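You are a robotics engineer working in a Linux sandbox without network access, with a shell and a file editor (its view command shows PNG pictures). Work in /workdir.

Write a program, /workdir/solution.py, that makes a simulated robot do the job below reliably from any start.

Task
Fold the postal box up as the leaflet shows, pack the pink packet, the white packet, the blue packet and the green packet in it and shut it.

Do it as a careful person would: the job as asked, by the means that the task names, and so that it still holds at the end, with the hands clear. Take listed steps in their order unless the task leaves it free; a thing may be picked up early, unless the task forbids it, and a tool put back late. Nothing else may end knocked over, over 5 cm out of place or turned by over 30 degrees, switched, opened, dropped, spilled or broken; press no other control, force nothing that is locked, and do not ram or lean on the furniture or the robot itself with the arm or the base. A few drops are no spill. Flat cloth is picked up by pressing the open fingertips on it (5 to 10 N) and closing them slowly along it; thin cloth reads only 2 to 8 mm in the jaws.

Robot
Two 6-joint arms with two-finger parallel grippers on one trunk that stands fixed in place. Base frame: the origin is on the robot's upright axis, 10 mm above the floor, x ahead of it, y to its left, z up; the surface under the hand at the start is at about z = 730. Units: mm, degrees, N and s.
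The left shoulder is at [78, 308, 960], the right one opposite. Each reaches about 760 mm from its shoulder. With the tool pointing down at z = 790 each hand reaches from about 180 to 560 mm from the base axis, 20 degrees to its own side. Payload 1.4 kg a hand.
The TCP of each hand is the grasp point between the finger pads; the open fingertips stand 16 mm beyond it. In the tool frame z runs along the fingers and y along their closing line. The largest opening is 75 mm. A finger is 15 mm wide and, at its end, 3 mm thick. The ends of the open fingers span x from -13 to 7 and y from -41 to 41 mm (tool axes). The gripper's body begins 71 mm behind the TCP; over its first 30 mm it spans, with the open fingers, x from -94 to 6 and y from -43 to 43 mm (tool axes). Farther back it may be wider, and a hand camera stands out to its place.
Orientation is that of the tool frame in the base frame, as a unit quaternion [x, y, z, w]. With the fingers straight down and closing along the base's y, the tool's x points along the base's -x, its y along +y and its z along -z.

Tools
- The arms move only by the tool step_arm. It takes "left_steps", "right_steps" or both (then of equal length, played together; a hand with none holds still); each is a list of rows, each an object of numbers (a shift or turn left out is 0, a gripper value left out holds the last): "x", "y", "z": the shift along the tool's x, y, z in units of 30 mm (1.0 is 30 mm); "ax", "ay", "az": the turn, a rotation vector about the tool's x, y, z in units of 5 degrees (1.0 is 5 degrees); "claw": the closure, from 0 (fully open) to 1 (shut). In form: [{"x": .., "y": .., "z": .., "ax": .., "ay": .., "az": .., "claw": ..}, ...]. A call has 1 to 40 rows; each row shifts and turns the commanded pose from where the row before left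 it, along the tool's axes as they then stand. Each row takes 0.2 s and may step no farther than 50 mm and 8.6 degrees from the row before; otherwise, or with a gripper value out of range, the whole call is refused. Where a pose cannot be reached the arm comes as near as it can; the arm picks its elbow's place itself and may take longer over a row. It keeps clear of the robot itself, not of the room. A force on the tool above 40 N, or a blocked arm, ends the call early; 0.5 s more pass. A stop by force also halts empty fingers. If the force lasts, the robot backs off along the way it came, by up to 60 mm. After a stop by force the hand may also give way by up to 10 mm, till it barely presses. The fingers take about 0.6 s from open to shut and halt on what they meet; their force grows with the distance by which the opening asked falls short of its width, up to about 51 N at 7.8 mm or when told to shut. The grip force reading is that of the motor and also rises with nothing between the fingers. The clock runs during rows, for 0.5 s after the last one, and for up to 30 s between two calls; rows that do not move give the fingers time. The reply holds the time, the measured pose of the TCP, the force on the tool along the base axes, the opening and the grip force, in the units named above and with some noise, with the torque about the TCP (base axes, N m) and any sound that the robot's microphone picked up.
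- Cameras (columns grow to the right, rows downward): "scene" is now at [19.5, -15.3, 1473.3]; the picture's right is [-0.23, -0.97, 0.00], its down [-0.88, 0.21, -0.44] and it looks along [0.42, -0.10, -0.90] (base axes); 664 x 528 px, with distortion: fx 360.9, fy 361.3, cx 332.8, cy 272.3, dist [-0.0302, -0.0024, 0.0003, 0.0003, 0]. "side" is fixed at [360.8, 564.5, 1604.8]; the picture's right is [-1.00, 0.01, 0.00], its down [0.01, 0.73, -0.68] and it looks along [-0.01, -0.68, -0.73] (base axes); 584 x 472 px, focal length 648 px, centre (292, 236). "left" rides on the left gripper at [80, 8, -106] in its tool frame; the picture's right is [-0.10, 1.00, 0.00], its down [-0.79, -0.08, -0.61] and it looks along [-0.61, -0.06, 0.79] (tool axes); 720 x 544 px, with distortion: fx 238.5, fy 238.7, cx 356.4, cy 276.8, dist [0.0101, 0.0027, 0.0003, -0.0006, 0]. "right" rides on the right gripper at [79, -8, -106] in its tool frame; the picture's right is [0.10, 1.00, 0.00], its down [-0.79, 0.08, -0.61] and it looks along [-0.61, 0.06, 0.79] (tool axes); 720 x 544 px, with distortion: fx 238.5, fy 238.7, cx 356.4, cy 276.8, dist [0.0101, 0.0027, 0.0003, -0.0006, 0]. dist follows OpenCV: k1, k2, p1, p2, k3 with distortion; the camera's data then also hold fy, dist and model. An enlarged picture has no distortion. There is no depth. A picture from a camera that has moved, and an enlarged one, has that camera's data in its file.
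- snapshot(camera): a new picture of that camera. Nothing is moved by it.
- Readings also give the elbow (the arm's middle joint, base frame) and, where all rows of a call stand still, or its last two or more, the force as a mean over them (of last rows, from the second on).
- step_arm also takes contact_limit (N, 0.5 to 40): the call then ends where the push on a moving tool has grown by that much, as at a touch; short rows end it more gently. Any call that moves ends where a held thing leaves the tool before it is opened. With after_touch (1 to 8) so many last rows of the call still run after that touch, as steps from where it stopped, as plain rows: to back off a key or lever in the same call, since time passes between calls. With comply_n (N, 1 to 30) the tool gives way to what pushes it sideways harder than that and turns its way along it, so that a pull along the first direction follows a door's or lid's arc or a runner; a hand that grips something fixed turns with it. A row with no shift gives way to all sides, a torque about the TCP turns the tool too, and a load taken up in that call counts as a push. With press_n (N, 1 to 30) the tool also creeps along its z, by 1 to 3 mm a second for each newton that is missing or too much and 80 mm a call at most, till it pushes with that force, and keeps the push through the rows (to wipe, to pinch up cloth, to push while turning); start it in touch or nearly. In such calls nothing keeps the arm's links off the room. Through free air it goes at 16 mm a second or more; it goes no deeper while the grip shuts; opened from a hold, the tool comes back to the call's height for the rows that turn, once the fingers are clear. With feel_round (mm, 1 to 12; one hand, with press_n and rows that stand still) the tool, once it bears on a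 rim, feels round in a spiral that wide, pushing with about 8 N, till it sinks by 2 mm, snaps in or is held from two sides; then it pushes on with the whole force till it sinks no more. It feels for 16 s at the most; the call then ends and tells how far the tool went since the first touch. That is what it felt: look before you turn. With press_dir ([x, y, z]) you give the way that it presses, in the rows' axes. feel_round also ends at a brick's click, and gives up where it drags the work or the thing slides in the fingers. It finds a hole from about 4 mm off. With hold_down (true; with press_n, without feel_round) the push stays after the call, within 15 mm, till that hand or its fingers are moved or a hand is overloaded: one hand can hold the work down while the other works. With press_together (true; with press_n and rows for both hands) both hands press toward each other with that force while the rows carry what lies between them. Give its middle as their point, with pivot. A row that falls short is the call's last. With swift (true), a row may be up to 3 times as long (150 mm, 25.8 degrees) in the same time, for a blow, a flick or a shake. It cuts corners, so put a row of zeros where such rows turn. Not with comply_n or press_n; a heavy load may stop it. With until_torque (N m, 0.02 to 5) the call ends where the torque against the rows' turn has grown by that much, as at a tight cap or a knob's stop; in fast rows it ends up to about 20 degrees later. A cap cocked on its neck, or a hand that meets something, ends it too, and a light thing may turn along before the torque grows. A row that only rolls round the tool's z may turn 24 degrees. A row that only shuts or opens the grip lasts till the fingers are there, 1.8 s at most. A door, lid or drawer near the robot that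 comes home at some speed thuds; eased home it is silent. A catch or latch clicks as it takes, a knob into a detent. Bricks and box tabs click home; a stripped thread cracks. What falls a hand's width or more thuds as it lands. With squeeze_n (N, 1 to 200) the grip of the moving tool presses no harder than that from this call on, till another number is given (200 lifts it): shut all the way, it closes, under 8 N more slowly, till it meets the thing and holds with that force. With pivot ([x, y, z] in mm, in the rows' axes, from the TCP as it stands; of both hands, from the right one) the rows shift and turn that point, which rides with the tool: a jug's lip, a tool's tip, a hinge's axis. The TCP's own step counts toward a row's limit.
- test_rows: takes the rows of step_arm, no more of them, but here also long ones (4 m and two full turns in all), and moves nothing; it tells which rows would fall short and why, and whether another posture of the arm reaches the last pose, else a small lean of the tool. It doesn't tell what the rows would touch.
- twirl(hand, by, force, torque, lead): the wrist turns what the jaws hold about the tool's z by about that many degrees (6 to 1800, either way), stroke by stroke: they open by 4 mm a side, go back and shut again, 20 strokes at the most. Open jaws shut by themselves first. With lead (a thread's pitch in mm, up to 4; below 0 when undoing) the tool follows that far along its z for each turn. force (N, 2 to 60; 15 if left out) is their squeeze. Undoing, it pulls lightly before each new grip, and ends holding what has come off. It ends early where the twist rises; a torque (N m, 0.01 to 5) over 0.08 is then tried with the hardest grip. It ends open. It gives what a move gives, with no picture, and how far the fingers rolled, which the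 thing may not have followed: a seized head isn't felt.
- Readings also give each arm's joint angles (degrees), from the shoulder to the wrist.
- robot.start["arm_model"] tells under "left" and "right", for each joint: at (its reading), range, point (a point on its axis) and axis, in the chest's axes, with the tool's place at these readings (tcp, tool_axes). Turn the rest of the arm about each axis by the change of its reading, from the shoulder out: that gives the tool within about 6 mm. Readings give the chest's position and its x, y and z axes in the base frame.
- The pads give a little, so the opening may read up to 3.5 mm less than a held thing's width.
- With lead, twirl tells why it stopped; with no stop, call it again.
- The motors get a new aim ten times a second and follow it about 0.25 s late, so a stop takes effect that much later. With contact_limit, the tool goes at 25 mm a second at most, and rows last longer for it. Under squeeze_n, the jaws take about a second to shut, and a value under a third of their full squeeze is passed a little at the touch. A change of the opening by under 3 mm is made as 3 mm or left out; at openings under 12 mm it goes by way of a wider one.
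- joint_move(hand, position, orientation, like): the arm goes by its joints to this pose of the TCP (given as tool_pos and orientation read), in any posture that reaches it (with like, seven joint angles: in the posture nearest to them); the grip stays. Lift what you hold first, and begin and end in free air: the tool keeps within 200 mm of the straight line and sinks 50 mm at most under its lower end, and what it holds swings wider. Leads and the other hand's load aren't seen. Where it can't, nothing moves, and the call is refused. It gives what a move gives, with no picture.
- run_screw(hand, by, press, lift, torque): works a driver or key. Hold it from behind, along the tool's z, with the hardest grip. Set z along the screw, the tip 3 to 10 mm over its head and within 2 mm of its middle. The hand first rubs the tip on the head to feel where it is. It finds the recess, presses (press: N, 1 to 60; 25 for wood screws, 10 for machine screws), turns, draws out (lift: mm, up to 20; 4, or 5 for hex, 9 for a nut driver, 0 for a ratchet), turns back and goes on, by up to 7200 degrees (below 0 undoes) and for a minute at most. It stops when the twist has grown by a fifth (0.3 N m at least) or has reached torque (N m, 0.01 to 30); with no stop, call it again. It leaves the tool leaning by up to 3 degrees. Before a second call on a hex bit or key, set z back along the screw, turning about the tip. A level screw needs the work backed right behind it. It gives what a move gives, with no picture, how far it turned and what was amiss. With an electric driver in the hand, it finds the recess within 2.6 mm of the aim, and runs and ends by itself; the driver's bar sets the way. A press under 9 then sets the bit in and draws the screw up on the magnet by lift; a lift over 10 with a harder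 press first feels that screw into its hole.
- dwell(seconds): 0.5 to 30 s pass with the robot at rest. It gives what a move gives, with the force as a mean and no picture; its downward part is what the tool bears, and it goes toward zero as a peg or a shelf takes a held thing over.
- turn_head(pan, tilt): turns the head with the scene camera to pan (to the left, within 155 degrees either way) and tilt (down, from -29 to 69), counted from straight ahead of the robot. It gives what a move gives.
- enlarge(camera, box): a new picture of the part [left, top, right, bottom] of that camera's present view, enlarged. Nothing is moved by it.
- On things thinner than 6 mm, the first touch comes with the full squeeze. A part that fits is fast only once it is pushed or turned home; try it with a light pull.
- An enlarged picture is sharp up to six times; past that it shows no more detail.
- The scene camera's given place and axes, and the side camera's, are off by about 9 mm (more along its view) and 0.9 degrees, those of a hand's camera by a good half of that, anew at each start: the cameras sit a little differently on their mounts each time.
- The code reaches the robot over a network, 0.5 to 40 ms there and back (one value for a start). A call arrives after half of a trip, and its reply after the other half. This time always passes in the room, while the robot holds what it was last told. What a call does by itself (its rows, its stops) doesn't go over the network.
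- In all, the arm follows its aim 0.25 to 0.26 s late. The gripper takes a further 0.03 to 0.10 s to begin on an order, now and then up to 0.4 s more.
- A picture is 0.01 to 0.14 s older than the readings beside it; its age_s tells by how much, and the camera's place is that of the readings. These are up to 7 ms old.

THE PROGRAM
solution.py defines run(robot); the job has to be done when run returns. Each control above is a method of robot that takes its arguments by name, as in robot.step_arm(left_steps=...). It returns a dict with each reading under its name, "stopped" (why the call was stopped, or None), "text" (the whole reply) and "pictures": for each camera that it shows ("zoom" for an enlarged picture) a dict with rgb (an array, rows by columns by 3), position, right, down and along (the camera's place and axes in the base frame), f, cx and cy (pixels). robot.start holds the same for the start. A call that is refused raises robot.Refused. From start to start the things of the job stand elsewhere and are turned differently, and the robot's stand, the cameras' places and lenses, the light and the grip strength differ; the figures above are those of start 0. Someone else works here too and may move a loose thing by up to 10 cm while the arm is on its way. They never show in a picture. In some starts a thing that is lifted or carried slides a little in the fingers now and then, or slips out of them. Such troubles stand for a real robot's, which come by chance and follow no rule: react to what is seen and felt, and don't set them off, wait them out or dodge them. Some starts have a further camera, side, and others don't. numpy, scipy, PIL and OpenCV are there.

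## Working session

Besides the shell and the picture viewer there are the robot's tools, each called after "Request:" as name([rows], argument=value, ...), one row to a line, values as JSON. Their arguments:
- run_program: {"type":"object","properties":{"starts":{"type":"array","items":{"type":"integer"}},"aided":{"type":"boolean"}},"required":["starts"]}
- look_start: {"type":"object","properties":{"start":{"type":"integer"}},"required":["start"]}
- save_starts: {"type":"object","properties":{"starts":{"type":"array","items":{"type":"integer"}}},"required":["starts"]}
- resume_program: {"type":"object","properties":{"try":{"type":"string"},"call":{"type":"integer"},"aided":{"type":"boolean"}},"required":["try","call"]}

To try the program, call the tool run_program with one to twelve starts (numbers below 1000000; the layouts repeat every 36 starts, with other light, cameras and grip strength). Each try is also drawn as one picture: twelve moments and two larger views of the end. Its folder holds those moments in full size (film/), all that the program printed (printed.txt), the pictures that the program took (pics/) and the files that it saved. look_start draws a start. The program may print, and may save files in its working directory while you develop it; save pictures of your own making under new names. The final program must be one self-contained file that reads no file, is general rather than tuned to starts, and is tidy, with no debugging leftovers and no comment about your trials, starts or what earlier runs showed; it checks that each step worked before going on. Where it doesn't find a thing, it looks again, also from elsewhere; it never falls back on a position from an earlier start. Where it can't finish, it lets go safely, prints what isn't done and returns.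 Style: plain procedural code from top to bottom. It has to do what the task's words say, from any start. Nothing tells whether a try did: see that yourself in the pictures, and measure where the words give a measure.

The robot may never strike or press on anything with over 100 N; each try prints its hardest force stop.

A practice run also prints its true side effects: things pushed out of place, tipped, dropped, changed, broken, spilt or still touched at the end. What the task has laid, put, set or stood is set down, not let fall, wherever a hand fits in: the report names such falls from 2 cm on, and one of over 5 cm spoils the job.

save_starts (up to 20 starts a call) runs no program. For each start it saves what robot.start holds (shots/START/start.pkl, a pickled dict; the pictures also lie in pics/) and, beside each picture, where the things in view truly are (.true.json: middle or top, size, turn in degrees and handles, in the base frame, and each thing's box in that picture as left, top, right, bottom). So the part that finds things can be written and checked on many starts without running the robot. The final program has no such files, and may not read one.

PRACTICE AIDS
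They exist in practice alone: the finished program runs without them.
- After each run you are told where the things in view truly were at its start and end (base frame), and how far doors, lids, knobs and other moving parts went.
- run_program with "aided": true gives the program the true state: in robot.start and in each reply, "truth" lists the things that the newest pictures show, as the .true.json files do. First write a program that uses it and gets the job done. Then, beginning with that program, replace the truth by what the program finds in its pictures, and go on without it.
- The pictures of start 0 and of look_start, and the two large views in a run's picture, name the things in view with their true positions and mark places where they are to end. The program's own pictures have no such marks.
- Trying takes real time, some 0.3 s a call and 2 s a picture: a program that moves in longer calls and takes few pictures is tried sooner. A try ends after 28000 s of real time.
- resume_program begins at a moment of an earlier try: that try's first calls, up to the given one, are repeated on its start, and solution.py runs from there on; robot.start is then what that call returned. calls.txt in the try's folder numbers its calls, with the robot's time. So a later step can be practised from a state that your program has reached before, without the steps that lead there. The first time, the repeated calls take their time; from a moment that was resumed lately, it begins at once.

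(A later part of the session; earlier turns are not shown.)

```bash
cd /workdir && cat src/h_fold.py
```

```text
# ---------------------------------------------------------------- folding

def pointing(heading, lean=0.0):
    """Fingers down, camera toward heading, leaning by lean within the fingers' own plane (positive:
    the camera rises). The lower corner of the fingertips lies at the origin."""
    return turn(2, heading) @ turn(1, -lean) @ turn(0, 180) @ shift(np.interp(lean, (-4, 4), (-6, 4)), 0, 0)


def floor_holds(places, press=16.0, folds=None):
    """Ways to hold the box down with the shut fingertips on flat card. The push itself closes the last gap, so as not to drag it."""
    holds = []
    for hand, (x, y), heading, lean, roll in product(SIDE, places, range(0, 360, 30), (-40, -20, 0, 20), (-35, -18, 0, 18, 35)):
        tip = shift(x, y, CARD + 6) @ turn(2, heading) @ turn(0, roll) @ pointing(0, lean)
        holds.append(make_move(hand, [shift(0, 0, 59) @ tip, shift(0, 0, 8) @ tip, tip, tip], 0,
                               ("table", "floor", "back", "lid"), np.hypot(lean + 10, roll) * press / 60,
                               [(0, 0, 0)] * 3 + [(0, 0, -press - 2)], folds=folds))
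    return holds


def stop_holds(end, folds):
    """Ways to set the shut fingertips against the front (end = 1) or back (-1) wall, from outside."""
    holds = []
    for hand, y, lie in product(SIDE, (0, -25, 25), LIES):
        if end * lie[0, 2] < -0.4:
            edges = carry(lie, FINGER_EDGES)
            off = -(end * edges[edges[:, 2] < 14, 0]).min()
            tip = shift(end * (93.1 + off), y, 36) @ lie
            holds.append(make_move(hand, [shift(45 * end, 0, 45) @ tip, shift(12 * end, 0, 0) @ tip, tip, tip], 0, LID,
                                   off + abs(y) / 4, [(0, 0, 0)] * 3 + [(-0.4 * end, 0, 0)], folds=folds, lead=0.0))
    return holds


def take_hold(hold):
    if hold:
        begin_move(hold)
        for i, step in ((1, 12), (2, 2.5), (3, 4)):
            if not go_through(hold, i, i, step):
                break


def leave_hold(hold):
    if hold:
        slide(hold["hand"], tip_pose(hold["hand"]))
        slide(hold["hand"], S["box"] @ hold["tips"][0], 10)


def wall_grips(name, angle, places=(0, -45, 45), leans=(-35, -20, -5, 10), out=22):
    """Fingertip pose and cost of each way to hold a panel from above at that angle."""
    return [(crease_frame(name, {name: angle}) @ shift(along, out, 3.4 * (name == "front")) @ turn(0, -90)
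             @ pointing(heading, lean), abs(lean + 5) / 4 + abs(along) / 15)
            for along, heading, lean in product(places, (0, 180), leans)]


def tow_moves(names, way):
    """Take a standing wall, which brings it upright, and lead the box through the poses of way (counted from where it is)."""
    boxes = np.array([EYE, EYE, *way, way[-1]])
    lifts = shift(np.outer([55, *[0] * (len(boxes) - 2), 55], (0, 0, 1)))
    return [make_move(hand, lifts @ boxes @ grip, np.interp(S["folds"][name], (58, 85), (75, 36)), FRONT + tuple(names), cost,
                      boxes=boxes, name=name)
            for hand in SIDE for name in names for grip, cost in wall_grips(name, 91)]


def tow(move):
    hand, last = move["hand"], len(move["tips"]) - 1
    park(OTHER[hand])
    begin_move(move)
    if go_through(move, 1, 1, 8):
        set_jaws(hand, 0, squeeze_n=25)
        go_through(move, 2, last - 1, 5, jaws=0)
    set_jaws(hand, 36, squeeze_n=200)
    slide(hand, shift(0, 0, 55) @ tip_pose(hand))
    shift_box(S["box"] @ move["boxes"][-1])
    S["folds"][move["name"]] = min(S["folds"][move["name"]] + 12, max(S["folds"][move["name"]], 80))


def panel_length(name):
    """How far a panel stands out from its crease, without tabs."""
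    return carry(inv(CREASES[name]), np.insert(PANELS[name][3], 2, 0, 1))[:, 1].max() - 2.9 * (name == "inner")


def span_moves(name, inside, rows, press):
    """Moves in which one fingertip bears on the flat card, inside mm from a crease, and the other finger works
    the panel from outside. A row: roll of the hand about that fingertip, opening, and the panel's angle."""
    rolls, widths, angles = np.array([rows[0]] * 3 + rows + [rows[-1]], float).T
    crease = crease_frame(name, {name: 0})
    aside = max(inside + panel_length(name) * np.cos(np.radians(angles[0])) - 63, 0)
    lifts = shift([(0, aside, 60), (0, aside, 10), *[(0, 0, 0)] * len(rows), (0, aside, 5), (0, aside, 55)])
    spans = lifts @ turn(0, rolls) @ shift(np.outer(widths / 2, (0, 1, 0)))
    forces = [(0, 0, 0)] * 3 + [(0, 0, -press)] * (len(rows) - 1) + [(0, 0, 0)] * 2
    moves = []
    for hand, along, heading, lean in product(SIDE, (0, -25, 25), (0, 180), (-30, -18, -8, -1, 16, 30)):
        bearing, lie = crease @ shift(along, -inside, CARD / 2), pointing(heading, lean)
        moves.append(make_move(hand, bearing @ spans @ lie, widths, ("table", PANELS[name][0], name, "front"),
                               abs(lean) / 4 + abs(along) / 15, forces, finger=0.8 * np.cos(np.radians(heading)),
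                               folds={name: angles}, bearing=bearing, lie=lie, rolls=rolls))
    return moves


def lift_moves(name, dip=-2.0, roll=44):
    """Close the jaws on the edge of a panel that lies low, the outer finger dipping to it, and roll the hand inward."""
    start, length = S["folds"][name], panel_length(name)
    across = length * np.cos(np.radians(start))
    inside = 61 - across if start > 10 else 4 if name == "inner" else 12
    span = inside + across
    rows = [(dip, 75, start), (dip, span, start), (roll / 2, span - 5, start + 0.8 * roll), (roll, across, start + 12 + roll),
            (0, span + 8, start + 20)]
    return span_moves(name, inside, rows, 26 if start < 12 else 20)


def nip_moves(name, end, most_roll=36):
    """Nip a standing panel down toward the card that it hangs on."""
    start, length = S["folds"][name], panel_length(name)
    inside, out = min(length + 9, 72 - length * np.cos(np.radians(start))), 0.62 * length
    angles = np.linspace(start, min(end, np.interp(inside - length, (-12, 0, 6), (120, 150, 180))), 10)
    edge, tip = ((r - 1.5j) * np.exp(1j * np.radians(angles)) + inside - 1.5j for r in (length, out))
    rolls = np.radians(np.clip(np.degrees(np.angle(tip)), -2, np.clip(0.8 * (angles - 55), -2, most_roll)))
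    widths = np.maximum((tip * np.exp(-1j * rolls)).real, (edge * np.exp(-1j * rolls)).real)
    rows = list(zip(np.degrees(rolls), widths, angles))
    rest = max(start, 0.6 * (angles[-1] - 13))
    return span_moves(name, inside, [(rows[0][0], 75, start)] + rows + [(0.7 * most_roll, 40, rest + 30), (15, 72, rest)], 17)


def land(move):
    """Set the fingertips down on their place and press. Where they come down amiss, do it again."""
    hand, goal = move["hand"], S["box"] @ move["tips"][2]
    begin_move(move)
    move.update(offset=np.zeros(3), stage=(move["rolls"][0], 75, 0, 0.8))
    for _ in range(4):
        slide(hand, shift(move["offset"]) @ S["box"] @ move["tips"][1], 12)
        slide(hand, shift(move["offset"] + [(0, 0, 7), (0, 0, -4)]) @ goal, 2.5)
        miss = (tip_pose(hand) - goal)[:3, 3] * (1, 1, 0)
        log("land", S["box"][:3, :3].T @ (tip_pose(hand) - goal)[:3, 3])
        if norm(miss) < 4:
            break
        move["offset"] -= 0.7 * miss
    forces = np.outer((0.1, 0.25, 0.45, 0.7, 1), S["box"][:3, :3] @ move["forces"][3])
    return follow(hand, [tip_joints(hand, shift(move["offset"]) @ goal)] * 5, forces,
                  (0, move.get("finger", 0) * move["widths"][3] / 2, 0))


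def span_to(move, stages, rows=3, **options):
    """Roll the hand about its bearing fingertip, and shift it to suit the opening.
    A stage: roll, opening, inward push, and how far the load lies toward that fingertip (1) or the other (-1)."""
    hand, bearing = move["hand"], shift(move["offset"]) @ S["box"] @ move["bearing"]
    stages = np.vstack([move["stage"], stages])
    move["stage"] = stages[-1]
    roll, width, inward, share = np.vstack([np.linspace(a, b, rows + 1)[1:] for a, b in zip(stages, stages[1:])]).T
    halves = np.outer(width, (0, 0.5, 0))
    path = tip_joints(hand, bearing @ turn(0, roll) @ shift(halves) @ move["lie"])
    press = np.minimum(-move["forces"][3][2], np.interp(roll, (10, 35), (26, 20)))
    forces = -np.outer(press, (0, 0, 1)) - np.outer(inward, bearing[:3, 1])
    ok = np.isfinite(path).all() and follow(hand, path, forces, halves * np.c_[share] * np.sign(move["finger"]), **options)
    spantrace(move, roll[-1], width[-1])
    return ok


def leave_span(move):
    """Let the panel spring back while the fingertip still bears on the card, then rise."""
    hand = move["hand"]
    span_to(move, (move["rolls"][-1], move["widths"][-1], 0, 1), 8, jaws=(S["width"][hand], move["widths"][-1]), squeeze_n=200)
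    follow(hand, np.linspace(aimed_joints(hand), S["q"][hand], 4)[1:])
    slide(hand, S["box"] @ move["tips"][-2:], 8)


def lift(move):
    """Only a light grip keeps the edge on the fingertip. The jaws are not told to shut,
    or the inner finger would slide on across the crease."""
    hand, dip, span, across = move["hand"], move["rolls"][0], move["widths"][4], move["widths"][6]
    log("lift", hand, move["score"])
    park(*SIDE)
    if land(move):
        span_to(move, (dip, span, 1, 0.75), 5, jaws=(75, span - 5), squeeze_n=6 if move["seat"] else 14)
        if move["seat"]:
            span_to(move, (-3, S["width"][hand], 1, -0.8), jaws=across)
        span_to(move, (dip, S["width"][hand], 2.5, 0.7), jaws=across, squeeze_n=14)
        for roll in (1, 6, *np.linspace(15, move["rolls"].max(), 4)):
            stage = roll, S["width"][hand], 2.5, min(1 + roll / 60, 1.2)
            if S["width"][hand] < across - 7 or not span_to(move, stage, 4, jaws=across - min(roll / 2.5, 9)):
                break
    leave_span(move)


def nip(move):
    hand = move["hand"]
    log("nip", hand, move["score"])
    park(*SIDE)
    if land(move):
        for roll, width in zip(move["rolls"][4:-3], move["widths"][4:-3]):
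            if not span_to(move, (roll, width, 3, np.interp(width, (25, 40), (0, 0.8))), jaws=(S["width"][hand], width - 1), squeeze_n=20):
                break
        if move["linger"]:
            take_readings(S["robot"].dwell(seconds=move["linger"]))
    leave_span(move)


def list_finger_edges():
    """Points along the four long edges of the shut fingers."""
    depth = np.r_[0:30:1.5, 30:71:4]
    half = np.interp(depth, (0, 28, 70), (2, 6, 24))
    back = np.interp(depth, (0, 48, 60, 68), (-5, -48, -65, -92))
    return np.vstack([np.c_[x + 0 * depth, y, -depth] for x in (7, back) for y in (half, -half)])


FINGER_EDGES = list_finger_edges()
LIES = np.array([turn(2, toward) @ turn(1, tilt) @ turn(2, spin - toward) @ turn(0, 180)
                 for tilt, every in ((0, 360), (18, 60), (35, 30), (50, 30), (65, 30))
                 for toward in range(0, 360, every) for spin in range(0, 360, 30)])


def crease_moment(name, degrees):
    """Rough moment (N mm) with which a crease resists being bent on to that angle."""
    length = np.ptp(carry(inv(CREASES[name]), np.c_[PANELS[name][3], np.zeros(len(PANELS[name][3]))])[:, 0])
    rest = S["folds"][name]
    return 1.14 * length * np.clip((degrees - rest) / (19 + 0.52 * rest), 0, 1)


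def push_moves(name, folds, pushes, spots, shares=(0,), touch=(), strict=0.0):
    """Push on a panel's outer face with the shut fingertips while the folds go through the given angles.
    A spot is counted along and out from the crease; the hand turns by a share of what the panel turns.
    Strict is the cost of each mm along the crease by which the fingers meet the panel off the first spot."""
    frames = crease_frame(name, folds)
    count = len(frames)
    corners = carry(inv(CREASES[name]), np.c_[PANELS[name][3], np.zeros(len(PANELS[name][3]))])
    low, high = corners.min(0), corners.max(0)
    forces = np.vstack([np.zeros((2, 3)), np.reshape(pushes, (-1, 1)) * frames[:, :3, 2], np.zeros((2, 3))])
    padded = {key: np.r_[angles[0], angles[0], angles, angles[-1], angles[-1]] for key, angles in folds.items()}
    moves = []
    for share, spot in product(shares, spots):
        spins = [motion(np.r_[0, 0, 0, share * unmotion(frame @ inv(frames[count // 2]))[3:]]) for frame in frames]
        lies = np.array(spins) @ LIES[:, None]
        lies = lies[lies[:, :, 2, 2].max(1) < 0]
        x, y, z = np.moveaxis(np.swapaxes(frames[:, :3, :3], 1, 2) @ lies[..., :3, :3] @ FINGER_EDGES.T, -2, 0)
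        along, out = (np.reshape(value, (-1, 1)) for value in spot)
        z *= (x + along > low[0]) & (x + along < high[0]) & (y + out > low[1]) & (y + out < high[1])
        off = np.maximum(z.max(-1), 0)
        astray = np.where(z > off[..., None] - 1, np.abs(x + along - np.reshape(spots[0][0], (-1, 1))), 99).min(-1)
        tips = shift((frames @ shift(0, 0, -CARD / 2))[:, :3, 3] + along * frames[:, :3, 0] + out * frames[:, :3, 1] - off[..., None] * frames[:, :3, 2]) @ lies
        backward = unit(-frames[0, :3, 2] * (1, 1, frames[0, 2, 2] < 0) - 0.5 * tips[:, 0, :3, 2] * (1, 1, 0))
        before = shift((12 + 14 * max(frames[0, 2, 2], 0)) * backward) @ tips[:, 0]
        after = shift(-15 * frames[-1, :3, 2]) @ tips[:, -1] @ shift(0, 0, -10)
        tips = np.concatenate([np.stack([shift(0, 0, 25) @ before @ shift(0, 0, -25), before], 1), tips,
                               np.stack([after, shift(0, 0, 30) @ after @ shift(0, 0, -25)], 1)], 1)
        sunk = np.maximum(1.5 - (tips[..., 2, :3] @ FINGER_EDGES.T).min(-1) - tips[..., 2, 3], 0)
        tips[..., 2, 3] += sunk
        across = norm(np.cross(tips[..., :3, 2], forces), axis=-1).max(1)
        costs = 1.5 * off.max(1) + 2 * across + 3 * sunk.max(1) + np.abs(spot[0] - spots[0][0]).max() / 15 + (strict * astray).max(1)
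        moves += [make_move(hand, tip, 0, ("table", name, *touch), cost, forces, folds=padded)
                  for tip, cost, worst in zip(tips, costs, off.max(1)) if worst < 18 for hand in SIDE]
    return moves


def ear_moves(name, end):
    """The ear's side gives way to the push, inward at first and a little outward later. The push had better
    begin low down, or the leaning side may wedge the ear's corner on the card beneath."""
    side, angles = PANELS[name][0], np.linspace(S["folds"][name], end, 10)
    leans = np.interp(angles, (45, 100, 150), (10, 0, -3)) * np.clip((angles - angles[0]) / 20, 0, 1)
    outs, up = np.interp(angles, (45, 130), (45, 37)), np.sign(crease_frame(name)[2, 0])
    spots = [(up * np.interp(angles, (45, 100), heights), outs) for heights in ((-10, -2), (-2, -2), (6, 6))]
    return push_moves(name, {name: angles, side: S["folds"][side] + leans}, crease_moment(name, angles) / outs, spots, (0, 0.5),
                      strict=0.6 * (np.abs(angles - 23) < 15))


def bear_through(move, first, last, jaws=None, sinking=None):
    """Play poses one at a time, adding to the aims what the joints were held back by.
    With sinking, the hand keeps whatever height its push has brought it to, and stops once it is that low.
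    It is then not aimed far below the table, which it would strike when the card gives way."""
< truncated lines 267-286 >
..."lead", 0.0),
                      lowest=-3 if sinking else -np.inf, jaws=jaws[i]):
            return bool(sinking and tip_pose(hand)[2, 3] < sinking)
        if sinking:
            goal[2, 3] = tip_pose(hand)[2, 3]
        move["lead"] = np.clip(move.get("lead", 0.0) + 0.8 * (tip_joints(hand, goal) - S["q"][hand]), -MOST_LEAD, MOST_LEAD)
        trace(move, i)
        misses.append(norm((tip_pose(hand) - goal)[:3, 3]))
        if min(misses[-2:]) > move.get("slack", 13) and not sinking:
            return False
    return not sinking


def push(move):
    log("push", move["hand"], move["score"])
    take_hold(move["hold"])
    begin_move(move)
    last = len(move["tips"]) - 3
    done = go_through(move, 1, 1, 10) and bear_through(move, 2, last)
    go_through(move, last + 1, last + 2, 6)
    leave_hold(move["hold"])
    return done


FRONT = ("table", "front", "top", "inner", "left front ear", "right front ear")


def on_inner_wall(front, top, inner, out):
    return carry(crease_frame("inner", {"front": front, "top": top, "inner": inner}), (0, out, -CARD / 2))[[0, 2]]


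def raise_moves():
    """Get under the inner wall's edge and push until the front wall stands against the ears."""
    front, top, inner = (S["folds"][name] for name in ("front", "top", "inner"))
    folds = {"front": np.r_[front, np.linspace(front + 7, 95, 9)], "top": top + np.r_[0, 5, [10] * 8], "inner": inner + np.r_[0, 8, [16] * 8]}
    outs = np.interp(sum(folds.values()), (15, 45, 90), (44, 36, 28))
    return push_moves("inner", folds, np.r_[0, 2, [3.2] * 8], [(0, outs), (-20, outs), (20, outs)], (0, 0.2), FRONT)


def crease_moves(depth):
    """Grip the inner wall and the strip on top as one, and bend the front wall away under them.
    The crease between strip and front wall would otherwise stay straight, and the tabs hang too high."""
    front, slant = S["folds"]["front"], sum(S["folds"][name] for name in ("front", "top", "inner"))
    fronts, slants = np.r_[front, np.linspace(front, 5, 6), 62, 62], np.r_[slant, np.linspace(slant, 128, 6), 124, 124]
    folds = {"front": fronts, "top": slants - fronts, "inner": 0 * fronts}
    carried = crease_frame("top", folds) @ inv(crease_frame("top", {"top": slant - front}))
    forces = ((0, 0, -4) - 6 * crease_frame("front", folds)[:, :3, 2]) * np.c_[[0, 0, 0.8, 1, 0.8, 0.6, 0.6, 0, 0]]
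    backs = shift(np.outer([-65, *[0] * 7, -65], (0, 0, 1)))
    return [make_move(hand, carried @ grip @ backs, 44, FRONT, cost, forces, folds=folds, squeeze=34, slack=35)
            for hand, (grip, cost) in product(SIDE, wall_grips("top", slant - front, (0, -20, 20), (-25, -12, 0, 12), depth))]


def front_moves(rows):
    """Moves with a finger on either side of the front wall, which end in the poses for seating its tabs and leaving.
    A row: x and z of the inner fingertip, outward tilt of the hand, opening, push along x and z, and the three folds."""
    ending = [(*place, 0, 0, 90, 90, 90) for place in ((80, 8, 0, 15), (86, 13.5, -17, 15), (51, 20, 0, 75), (51, 115, 0, 75))]
    x, z, tilt, width, fx, fz, front, top, inner = np.array(rows + ending, float).T
    spans = shift(np.c_[x, 0 * x, z]) @ turn(1, tilt) @ shift(np.outer(width, (0.5, 0, 0)))
    return [make_move(hand, shift(0, along, 0) @ spans @ pointing(heading, lean), width, FRONT + ("floor",), abs(lean) / 3 + abs(along) / 8,
                      np.c_[fx, 0 * x, fz], folds={"front": front, "top": top, "inner": inner})
            for hand, along, heading, lean in product(SIDE, (0, -22, 22, -45, 45), (90, -90), (-25, -12, 0, 12))]


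def roll_moves():
    """The outer finger stands the front wall up, and the inner one rolls the inner wall over the ears and down behind them.
    Ears that were dragged into the box hold it up; then it is drawn outward to free them, and pressed again.
    The hardest pushes come with narrower jaws, so that the wall's edge cannot wedge on a finger that has dropped past it."""
    now = np.array([S["folds"][name] for name in ("front", "top", "inner")])
    over = [(80, 47, 20, 45, 3, 0), (82, 50, 21, 38, 2, 0), (83, 56, 25, 26, 0, 3)]
    pressed = [(84, 62, 34, 15, -2, 8), (86, 62, 42, 12, -2, 11), (88, 60, 48, 11, 1, 12), (90, 58, 52, 10, 4, 14), (91, 58, 54, 9, 7, 14)]
    rocked = [(80, 78, 33, 9, -8, 12), (74, 82, 30, 9, -8, 11), (72, 82, 30, 10, -5, 9), (72, 80, 28, 12, 0, 4), (78, 80, 32, 13, 2, 7),
              (84, 80, 36, 12, 3, 9), (88, 80, 42, 11, 4, 12), (91, 75, 46, 10, 6, 14), (91, 70, 52, 9, 10, 14)]
    closed = [(90, 86, 66, 0, 1, 3), (90, 86, 78, 0, 1, 1), (90, 86, 86, 0, 1, 0)]
    rows = []
    for front, top, inner, tilt, inward, down in over + pressed + rocked + closed:
        x, z = on_inner_wall(front, top, inner, 37 if down < 12 else 31)
        tip = (x - 91.6 + 1j * (z - 1.5)) * np.exp(-1j * np.radians(front)) + 1.5j
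        slope = np.radians(front + tilt)
        width = tip.imag / np.sin(slope) if front + tilt > 90 else ((48 - tip) * np.exp(1j * slope)).real
        rows.append((x, z, tilt, width, -inward, -down, front, top, inner))
    start, end = on_inner_wall(*now, 36) + (12, 0), np.array(rows[0][:2])
    before = [(*start + (end - start) * (share, np.sin(share * np.pi / 2)) + (up / 2, up), *rows[0][2:4], -3 * share, 0,
               now[0] + share * (80 - now[0]), *now[1:]) for share, up in ((0, 40), (0, 0), (0.35, 0), (0.7, 0))]
    return front_moves(before + rows)


def rail_holds(places, pitches):
    """Ways to press on the doubled wall's top, with the shut fingertips across it."""
    tips = [(shift(86.5 + pitch / 10, y, 52) @ turn(0, roll) @ turn(1, pitch) @ pointing(heading), abs(y) / 20 + np.hypot(roll, pitch) / 4)
            for y, heading, roll, pitch in product(places, (0, 180, 40, 140, -40, -140), (0, -14, 14, -27, 27), pitches)]
    return [make_move(hand, shift(np.outer((50, 8, 0, 0), (0, 0, 1))) @ tip, 0, FRONT, cost, [(0, 0, 0)] * 3 + [(0, 0, -21)], folds=LOCKED)
            for hand, (tip, cost) in product(SIDE, tips)]


def with_rail(moves, holds, rails):
    """The best of the moves that also leave the other hand room on the wall's top."""
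    spaced = choose(moves, rails)
    move = spaced and choose([spaced], holds)
    return move and {**move, "rail": spaced["hold"], "score": min(move["score"], spaced["score"] + 15)}


def seat_tabs(move, hold):
    """With the jaws round the doubled wall, an inward tilt of the hand levers the tabs over their slots.
    The hand then bears down and eases the tilt off, until it slides and takes the inner wall along."""
    hand, (upright, tilted) = move["hand"], S["box"] @ move["tips"][-4:-2]
    go_through(hold, 3, 3)
    set_jaws(hand, 20)
    slide(hand, upright, 4, jaws=15)
    rep("start",hand)
    slide(hand, tilted, 3)
    rep("tilted",hand)
    follow(hand, [S["want"][hand]] * 8, np.outer(np.linspace(0.12, 1, 8), (0, 0, -20)))
    rep("pressed",hand)
    slide(hand, between(tilted, upright, 99, 1)[11], 1, (0, 0, -20))
    log("seat", S["width"][hand], here(hand)[2], S["robot"].folds.get("top"))
    slide(hand, tip_pose(hand))


def roll_front(move):
    """The hand leaves wide open, or the inner wall could wedge on its finger."""
    hand, hold, last = move["hand"], move["hold"], len(move["tips"]) - 5
    log("roll", hand, move["score"])
    take_hold(hold)
    begin_move(move)
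    down = go_through(move, 1, 1, 10)
    if down and last > 1:
        S["clicks"] = 0
        if down := bear_through(move, 2, 6) and bear_through(move, 7, last - 3, sinking=31):
            bear_through({**move, "lead": 0.0}, last - 2, last)
    for tries in range(4):
        if down and S["clicks"] < 2:
            if tries == 1 and "rail" in move:
                S["folds"].update(front=90, top=90, inner=90)
                leave_hold(hold)
                take_hold(hold := move["rail"])
                log("rail", here(hold["hand"]), S["robot"].folds.get("top"))
            seat_tabs(move, hold)
    slide(hand, tip_pose(hand))
    go_through(hold, 3, 3)
    set_jaws(hand, 75)
    slide(hand, S["box"] @ move["tips"][-1 - down:], 8)
    leave_hold(hold)


def hoist_moves(end):
    """Grip the standing flap and swing the lid with the back wall off the table, keeping both taut."""
    back, lid, flap = (S["folds"][name] for name in ("back", "lid", "flap"))
    backs = np.r_[back, np.linspace(back, end, 6), [0.35 * end] * 2]
    lids = np.maximum(lid, (0, 0, 5, 8, 10, 10, 10, 0, 0))
    moves = []
    for share in (0.6, 0.4, 0.25):
        flaps = np.r_[(flap - (1 - share) * (backs - back + lids - lid))[:-2], [flap + 4] * 2]
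        folds = {"back": backs, "lid": lids, "flap": flaps}
        carried = crease_frame("flap", folds) @ inv(crease_frame("flap"))
        pulls = turn(1, backs + lids)[:, :3, :3] @ (-3.5, 0, 1.8) * np.c_[[0, 0, 0.6, 1, 1, 1, 1, 0, 0]]
        for hand, (grip, cost) in product(SIDE, wall_grips("flap", flap, (0, -30, 30), (-20, -5, 10, 25), 20)):
            tips = carried @ grip
            tips[[0, -1]] = tips[[0, -1]] @ shift(0, 0, -45)
            moves.append(make_move(hand, tips, 36, ("flap",), cost + 40 * (0.6 - share), pulls, folds=folds, squeeze=20))
    return moves


def twist_moves(name, end):
    """Grip an ear from above and turn it in about its crease."""
    side, start = PANELS[name][0], S["folds"][name]
    folds = {name: np.r_[start, np.linspace(start, end, 6), [max(start, springs_back_to(end))] * 2],
             side: np.maximum(S["folds"][side], (0, 0, 83, 85, 85, 85, 85, 85, 85))}
    up = np.sign(crease_frame(name)[2, 0])
    frames = crease_frame(name, folds) @ turn(1, 90 * up) @ turn(2, 90)
    backs = shift(np.outer([-45, *[0] * 7, -45], (0, 0, 1)))
    return [make_move(hand, frames @ shift(out, 0, 3) @ pointing(heading, lean) @ backs, 30, (name, side), abs(lean) / 4 + 3 * (heading == 0),
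                      folds=folds, squeeze=25)
            for hand, (heading, lean, out) in product(SIDE, ((180, 0, 42), (180, -15, 37), (180, -30, 40), (180, 15, 46),
                                                             (0, 0, 45), (0, -15, 49), (0, -30, 47)))]


def lead_panel(move):
    """Grip a panel, lead it through the move's poses, and ease it back before letting go."""
    hand = move["hand"]
    log("lead", hand, move["score"])
    park(*SIDE)
    take_hold(move["hold"])
    begin_move(move)
    if led := go_through(move, 1, 1, 6) and bear_through(move, 1, 1):
        set_jaws(hand, 0, squeeze_n=move["squeeze"])
        led = bear_through(move, 2, 6, jaws=0) and norm((tip_pose(hand) - S["box"] @ move["tips"][6])[:3, 3]) < 22
        go_through(move, 7, 7, 8, jaws=0)
    set_jaws(hand, move["widths"][-1])
    go_through(move, 8, 8, 8)
    leave_hold(move["hold"])
    return led


LID = ("table", "lid", "flap", "back", "front", "top", "inner")


def back_moves():
    """Push the lid from behind until the back wall stands upright."""
    back, lid = S["folds"]["back"], S["folds"]["lid"]
    folds = {"back": np.r_[np.linspace(back, 90, 8), 90], "lid": np.r_[lid, [8] * 7, 15]}
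    return push_moves("lid", folds, np.r_[0, [1.5] * 8], [(0, 155), (-40, 155), (40, 155)], (0, 0.3), ("flap",))


def swing_moves():
    """Push the lid up from behind and on until it hangs over the box. A lid that is creased already is pushed
    low down, or it would bend on and set its wings against the back ears."""
    back, lid = S["folds"]["back"], S["folds"]["lid"]
    folds = {"back": np.r_[np.linspace(back, 90, 7), [90] * 7],
             "lid": np.maximum(lid + np.r_[0:7, [6] * 7], np.r_[0, [12] * 6, np.linspace(20, 62, 7)])}
    outs = np.interp(folds["back"] + folds["lid"], (75, 125), (155, 90)) if lid < 25 else np.interp(range(14), (5, 13), (22, 70))
    return push_moves("lid", folds, np.r_[0, np.minimum(240 / outs[1:], 3)], [(0, outs), (-25, outs), (25, outs)], (0, 0.2), ("flap", "back"))


def tuck_moves():
    """One fingertip holds the lid down while the jaws close on the flap and bend it in behind the front wall. Opening them frees it.
    A step: the lid's angle, the other fingertip's place along and under the lid, the opening, and the push on the lid."""
    steps = [(50, 205, 24, 75, 0), (61, 205, 24, 75, 0), (68, 205, 24, 75, 1.6), (68, 188, 24, 66, 1.6), (68, 180, 24, 61, 1.6),
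             (68, 173, 24, 56, 1.6), (69, 167, 24, 56, 1.6), (73, 167, 24, 56, 1.8), (77, 167, 23, 56, 1.8), (80.5, 168, 21, 56, 1.8),
             (82, 187, 18, 75, 2.7), (84, 194, 8, 75, 4), (86, 202, -3, 75, 4), (88.5, 210, -6, 75, 4), (89, 210, -6, 75, 4),
             (89, 210, -6, 75, 0), (60, 210, -6, 75, 0)]
    lid, along, under, width, down = np.array(steps).T
    flap = np.maximum(np.degrees(np.arctan2(under, along - 174.4)), S["folds"]["flap"])
    frames = crease_frame("lid", {"back": 90, "lid": lid})
    slope = np.arcsin((under + CARD / 2) / width)
    middles = (frames @ np.c_[0 * lid, along - width / 2 * np.cos(slope), under - width / 2 * np.sin(slope), 1 + 0 * lid][..., None])[:, :3, 0]
    spans = shift(middles) @ turn(1, np.degrees(slope) - 90 + np.r_[68, 68, lid[2:-1], 90])
    forces = frames[:, :3, 2] * down[:, None] - frames[:, :3, 1] * (crease_moment("flap", flap) / 27 * (lid < 81))[:, None]
    return [make_move(hand, shift(0, side, 0) @ spans @ pointing(heading, lean), width, LID, abs(lean) / 3 + abs(side) / 5, forces,
                      folds={"back": 90 + 0 * lid, "lid": np.r_[62, 62, lid[2:-1], 90], "flap": flap})
            for hand, side, heading, lean in product(SIDE, (0, -25, 25), (90, -90), (-25, -12, 0, 12, 25))]


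def of_hand(hand, moves):
    return [move for move in moves if move["hand"] == hand]


def plan_shutting(swings, tucks):
    """The swing for one hand, and with it the tuck for the other, each with the spare hand as a backstop."""
    folds, plans = dict(S["folds"]), []
    for hand in SIDE:
        S["folds"].update(back=90, lid=62)
        tuck = choose(of_hand(OTHER[hand], tucks[0]), tucks[1])
        S["folds"].update(folds)
        swing = tuck and choose(of_hand(hand, swings[0]), swings[1], tuck["balls"][:3])
        if swing:
            plans.append({**swing, "tuck": tuck, "score": min(swing["score"], tuck["score"])})
    return best_found(plans)


def shut(swing):
    tuck, stop = swing["tuck"], swing["tuck"]["hold"]
    log("shut", swing["hand"], swing["score"])
    take_hold(swing["hold"])
    begin_move(swing)
    swung = go_through(swing, 1, 1, 10) and bear_through(swing, 2, 15)
    leave_hold(swing["hold"])
    if swung:
        S["folds"].update(back=90, lid=62)
        begin_move(tuck)
        bear_through({**tuck, "hold": None}, 1, 2)
    go_through(swing, 16, 17, 8)
    if swung:
        take_hold(stop)
        if bear_through(tuck, 3, 9):
            slide(stop["hand"], tip_pose(stop["hand"]))
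            bear_through({**tuck, "hold": None}, 10, 14)
        go_through(tuck, 15, 16, 5)
        S["folds"].update(lid=90, flap=88)
        leave_hold(stop)
```

```bash
cd /workdir && cat src/d_move.py; cat dev/t_pk.py dev/ed.py dev/an dev/dryall
```

```text
# ---------------------------------------------------------------- moving

def read_tcp(reply, hand):
    m = shift(reply[hand + "_tool_pos"])
    m[:3, :3] = Rotation.from_quat(reply[hand + "_orientation"]).as_matrix()
    return m


def take_readings(reply):
    """Note joint angles (sharpened by the finer position reading) and openings."""
    S["reply"] = reply
    S["clicks"] = S.get("clicks", 0) + reply["text"].count("click")
    for hand in SIDE:
        q = np.delete(reply[hand + "_joint angles"], 2)
        places = (foot(hand) @ arm_frames(hand, q + np.vstack([np.zeros(6), 0.01 * np.eye(6)]))[-1])[:, :3, 3]
        slope = (places[1:] - places[0]).T / 0.01
        miss = reply[hand + "_tool_pos"] - places[0]
        S["q"][hand] = q + slope.T @ np.linalg.solve(slope @ slope.T + 2 * np.eye(3), miss)
        S["width"][hand] = reply[hand + "_width"]


ROW_UNITS = {"x": 30, "y": 30, "z": 30, "ax": 5, "ay": 5, "az": 5}


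def step_row(a, b):
    return {key: float(value / size) for value, (key, size) in zip(unmotion(inv(a) @ b), ROW_UNITS.items())}


def send(hand, rows, **options):
    """One call for one hand. Gives why it ended early, if it did."""
    reply = S["robot"].step_arm(**{hand + "_steps": rows}, **options)
    take_readings(reply)
    short = re.search(r"out of reach.*?row (\d+).*?short by ([\d.]+) mm and ([\d.]+)", reply["text"])
    stopped = reply["stopped"] or short and short[0]
    if reply["stopped"]:
        S["aim"] = {arm: read_tcp(reply, arm) for arm in SIDE}
        S["unsure"] = set(SIDE)
    elif short:
        steps = np.array([[row.get(key, 0.0) * size for key, size in ROW_UNITS.items()] for row in rows[:int(short[1])]])
        steps[-1] *= max(1 - norm((float(short[2]), 3 * float(short[3]))) / (norm(steps[-1] * (1, 1, 1, 3, 3, 3)) + 1e-6), 0)
        for step in steps:
            S["aim"][hand] = S["aim"][hand] @ motion(step)
        S["unsure"].add(hand)
    if stopped: log("STOPPED", stopped)
    if stopped and "left the tool" not in stopped:
        S["shunned"].append((hand, S["q"][hand]))
    return stopped


def play(hand, path, jaws=None, carrying=False, **options):
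    """Send a hand along a list of joint aims, one row each. False if it was stopped on the way."""
    poses = [S["aim"][hand]]
    for tcp in foot(hand) @ arm_frames(hand, path)[-1]:
        poses += between(poses[-1], tcp, 45, 8)
    grips = [{}] * len(poses)
    if jaws is not None:
        widths = np.interp(np.linspace(0, 1, len(poses)), np.linspace(0, 1, np.size(jaws)), np.ravel(jaws))
        grips = [{"claw": float(np.clip(1 - width / 75, 0, 1))} for width in widths]
    todo = list(zip(poses, grips))[1:]
    resumed = 0
    while todo:
        todo[:1] = [(pose, todo[0][1]) for pose in between(S["aim"][hand], todo[0][0], 46, 8.2)]
        part = todo[:40]
        starts = [S["aim"][hand]] + [pose for pose, _ in part]
        rows = [{**step_row(start, pose), **grip} for start, (pose, grip) in zip(starts, part)]
        stopped = send(hand, rows, **options)
        if not stopped:
            S["aim"][hand], todo = part[-1][0], todo[40:]
            continue
        # Card that stops touching both fingers also ends a call; that is no reason to give up.
        left_at = re.search(r"row (\d+).*left the tool", stopped)
        resumed += 1
        if carrying or not left_at or resumed > 4:
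            return False
        todo = todo[min(int(left_at.group(1)), len(part)) - 1:]
    return True


def aimed_joints(hand):
    return arm_joints(hand, inv(foot(hand)) @ S["aim"][hand])


def aimed_tip(hand):
    return tip_pose(hand, aimed_joints(hand))


# The joints are springs with friction: N m per degree, and degrees that each trails its aim.
STIFFNESS = np.array([1.4, 1.4, 1.4, 0.175, 0.175, 0.175])
TRAIL = np.array([0.25, 0.8, 0.7, 0.45, 0.5, 0.45])
MOST_LEAD = np.array([4, 4, 4, 12, 12, 4])


def force_lead(hand, q, force, spot=(0, 0, 0)):
    """How far the aims must lead joint angles q for the hand to push with force at that spot of it."""
    tips = tip_pose(hand, q[:, None] + np.vstack([np.zeros(6), 0.01 * np.eye(6)]))
    places = tips[..., :3, 3] + (tips[..., :3, :3] * np.reshape(spot, (-1, 1, 1, 3))).sum(-1)
    levers = (places[:, 1:] - places[:, :1]) / np.radians(0.01) / 1000
    return (levers * np.reshape(force, (-1, 1, 3))).sum(-1) / STIFFNESS


def follow(hand, path, force=(0, 0, 0), spot=(0, 0, 0), lead=0.0, lowest=-np.inf, **options):
    """Take the joints along path, making up for friction, with the fingertips pushing with force.
    Where that aims them below lowest, they push down that much less."""
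    path = np.asarray(path)
    change = np.diff(np.vstack([S["want"][hand], path]), axis=0)
    change[0] = path[0] - S["q"][hand]
    aims = path + TRAIL * np.tanh(change / 0.08) + force_lead(hand, path, force, spot) + lead
    if (below := lowest - tip_pose(hand, aims[-1])[2, 3]) > 0:
        easing = force_lead(hand, path, (0, 0, 5), spot)
        aims += easing * below / (tip_pose(hand, aims[-1] + easing[-1]) - tip_pose(hand, aims[-1]))[2, 3]
    if len(aims) == 1:
        aims = np.nan_to_num(np.linspace(aimed_joints(hand) - aims[0], 0, 4)[1:]) + aims
    S["want"][hand] = path[-1]
    done = play(hand, np.clip(aims, JOINT_LOW + 0.5, JOINT_HIGH - 0.5), **options)
    if not done:
        S["want"][hand] = S["q"][hand]
    return done


def slide(hand, tips, step=10.0, force=(0, 0, 0), **options):
    """Take the fingertips in straight lines through the given poses, step mm a row."""
    poses = [tip_pose(hand, S["want"][hand])]
    for tip in np.reshape(tips, (-1, 4, 4)):
        poses += between(poses[-1], tip, step, min(6.0, step))
    path = tip_joints(hand, poses[1:])
    path = path[np.isfinite(path).all(1)]
    return len(path) > 0 and follow(hand, path, force, **options)


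def set_jaws(hand, width, squeeze_n=200):
    for _ in range(3):
        if not send(hand, [{"claw": float(np.clip(1 - width / 75, 0, 1))}, {}], squeeze_n=squeeze_n):
            break
exec(open('/workdir/dev/harness.py').read())
def tp(things):
    out={}
    for t in things or []:
        if t['name']=='packet': out[min(PACKETS,key=lambda n:norm(np.sort(PACKETS[n])-np.sort(t['size'])))]=(S['T']@flat_pose(*t['centre'][:2],t['yaw']),t['centre'][2])
    return out
if __name__=='__main__':
  for d in sorted(glob.glob(f'/workdir/runs/{sys.argv[1]}')):
    r=tuple(d.split('/')[-1].split('_start'));load(r,'cal');P={}
    th={int(l.split()[0][1:-1]):l.split()[2] for l in open(d+'/o.txt') if ' there ' in l}
    scene=None
    for n,c,k,rep_ in readlog(r):
        P.update(tp(rep_.get('truth')))
        if 'left_tool_pos' in rep_: take_readings(rep_)
        if c=='snapshot' and k['camera']=='scene': scene=rep_['pictures']['scene']
        if n in th:
            name=th[n];h=k['camera'];pic=rep_['pictures'][h]
            a,sa=search_packet(pic,camera_pose(h),colour_maps(pic),name);b,sb=search_packet(scene,S['scene'],colour_maps(scene),name)
            away=flat_pose(0.,0.,np.degrees(np.arctan2(*(P[name][0]-foot(h))[1::-1,3])))
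            e=lambda m:np.r_[away[:2,:2].T@(m-P[name][0])[:2,3],(flat_numbers(inv(P[name][0])@m)[2]+90)%180-90].round()
            print(r[1],n,name,h,'reach',round(norm((P[name][0]-foot(h))[:2,3])),'hand',e(a),f'{sa:.2f}','scene',e(b),f'{sb:.2f}','q',S['q'][h].round(),'cam',(away[:3,:3].T@(camera_pose(h)-P[name][0])[:3,3]).round())
def drawmap(*sets):
    im=np.zeros((120,180,3),np.uint8);im[S['table']>0]=(60,90,60);im[S['clear']<5]=(200,200,200)
    for pts,col in ((outline_at(S['box'])[0],(160,110,60)),(np.array([p[:3,3] for p in S['packets'].values()]),(255,0,0)),*sets):
        i=np.clip(np.rint((pts[:,:2]-MAP[0,0,:2])/10).astype(int),0,(119,179));im[i[:,0],i[:,1]]=col
    cv2.imwrite('/tmp/a.png',cv2.resize(im[::-1,::-1,::-1],None,fx=3,fy=3,interpolation=0))
# tiny edit helper: from ed import *; rep('h', old, new)
import glob
def path(k): return glob.glob(f'/workdir/src/{k}_*.py')[0] if len(k)==1 else k
def rep(k,a,b):
    p=path(k);s=open(p).read();assert s.count(a)==1,(s.count(a),a);open(p,'w').write(s.replace(a,b))
def put(k,name,text):
    "replace top-level def name (or append)"
    import re
    p=path(k);s=open(p).read();m=re.search(r'^def '+name+r'\(.*?(?=^\S|\Z)',s,re.S|re.M) if name else None
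    text=text.strip('\n')
    if m: s=s[:m.start()]+(text+'\n\n\n' if text else '')+s[m.end():]
    else: assert not name,name;s=s.rstrip('\n')+'\n\n\n'+text
    open(p,'w').write(s.rstrip('\n')+'\n')
#!/usr/bin/env python3
# anomalies per start: dev/an run
import sys,glob,re
from collections import Counter
for d in sorted(glob.glob(f'/workdir/runs/{int(sys.argv[1]):03d}_start*')):
    o=open(d+'/o.txt').read();out=[]
    for i,part in enumerate(re.split(r'DONE \d+.*\n',o)):
        c=Counter();x=[]
        for l in part.split('\n'):
            w=l.split()
            if len(w)<2: continue
            n=w[0][1:-1]
            if w[1] in('lift','nip','push','lead','roll','shut','tow','aside','draw','fetch','grip','rail','seat'): c[w[1]]+=1
            if w[1]=='tow' and 'None' in l: x.append('towNONE@'+n)
            if w[1]=='grip' and not 35<float(w[-1])<52: x.append(f'grip{w[-1]}@{n}')
            if w[1]=='put' and not 35<float(w[3])<52 and not x[-1:]==[] and not x[-1].startswith('grip'): x.append(f'lost@{n}')
            if w[1]=='way' and 'False' in l: x.append('noway@'+n)
            if w[1]=='STOPPED' and 'left the tool' not in l and 'short by 0.0' not in l: x.append(('F'+re.search(r'at (\d+) N',l)[1] if 'force' in l else 'meet' if 'meet' in l else 'block' if 'block' in l else 'reach')+'@'+n)
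            if w[1]=='TEXT' and 'thud' in l: x.append('THUD@'+n)
            if w[1]=='place' and float(l.split(']')[2].split()[0])<0 and i!=8: x.append('place'+l.split(']')[2].split()[0]+'@'+n)
            if w[1]=='look':
                e=re.search(r'err (\[.*?\]|False) (\S+) (\S+) ?(.*)',l);v=[abs(float(t)) for t in e[1].strip('[]').split()] if e[1]!='False' else [0]
                if max(v)>3.5: x.append(f'ERR{max(v):.0f}@{n}')
                if float(e[2])<.7: x.append(f'low{e[2]}@{n}')
                for k,a,b in re.findall(r'(\w+) (-?\d+)/(-?\d+)',e[4]):
                    if abs(int(a)-int(b))>15 and k not in('top','inner'): x.append(f'{k}{a}/{b}@{n}')
        if c or x: out.append(f'{i}:'+''.join(f'{k[:2]}{v}' for k,v in c.items())+(' '+' '.join(x[:8]) if x else ''))
    print(d[14:].replace('_start',' '),'OK' if 'DONE 9' in o else o.strip().split('\n')[-2][:70],'|',' '.join(out))
#!/bin/bash
cd /workdir; export OMP_NUM_THREADS=1 OPENBLAS_NUM_THREADS=1
echo "$@" | xargs -n1 -P2 timeout 500 python3 dev/dry.py L 2>&1 | sort -n | tail -40
```

```bash
cd /workdir && ls shots | tr '\n' ' '; ls shots/16 shots/16/pics; cat > dev/q_.py <<'E'
import cv2,glob,numpy as np
ims=[]
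for s in (16,30,0,5,11,20):
    for c in ('scene','side'):
        f=glob.glob(f'/workdir/shots/{s}/pics/*_{c}.png')
        im=cv2.resize(cv2.imread(f[0]),(480,384)) if f else np.zeros((384,480,3),np.uint8)
        cv2.putText(im,str(s),(5,25),0,.8,(0,0,255),2);ims.append(im)
cv2.imwrite('/tmp/a.png',np.vstack([np.hstack(ims[i:i+4]) for i in (0,4,8)]))
E
python3 dev/q_.py
```

```text
0 1 10 11 12 13 14 15 16 17 18 19 2 20 21 22 23 24 25 26 27 28 29 3 30 31 32 33 34 35 4 5 6 7 8 9 shots/16:
pics
start.pkl

shots/16/pics:
000_left.json
000_left.png
000_left.true.json
000_right.json
000_right.png
000_right.true.json
000_scene.json
000_scene.png
000_scene.true.json
000_side.json
000_side.png
000_side.true.json
```

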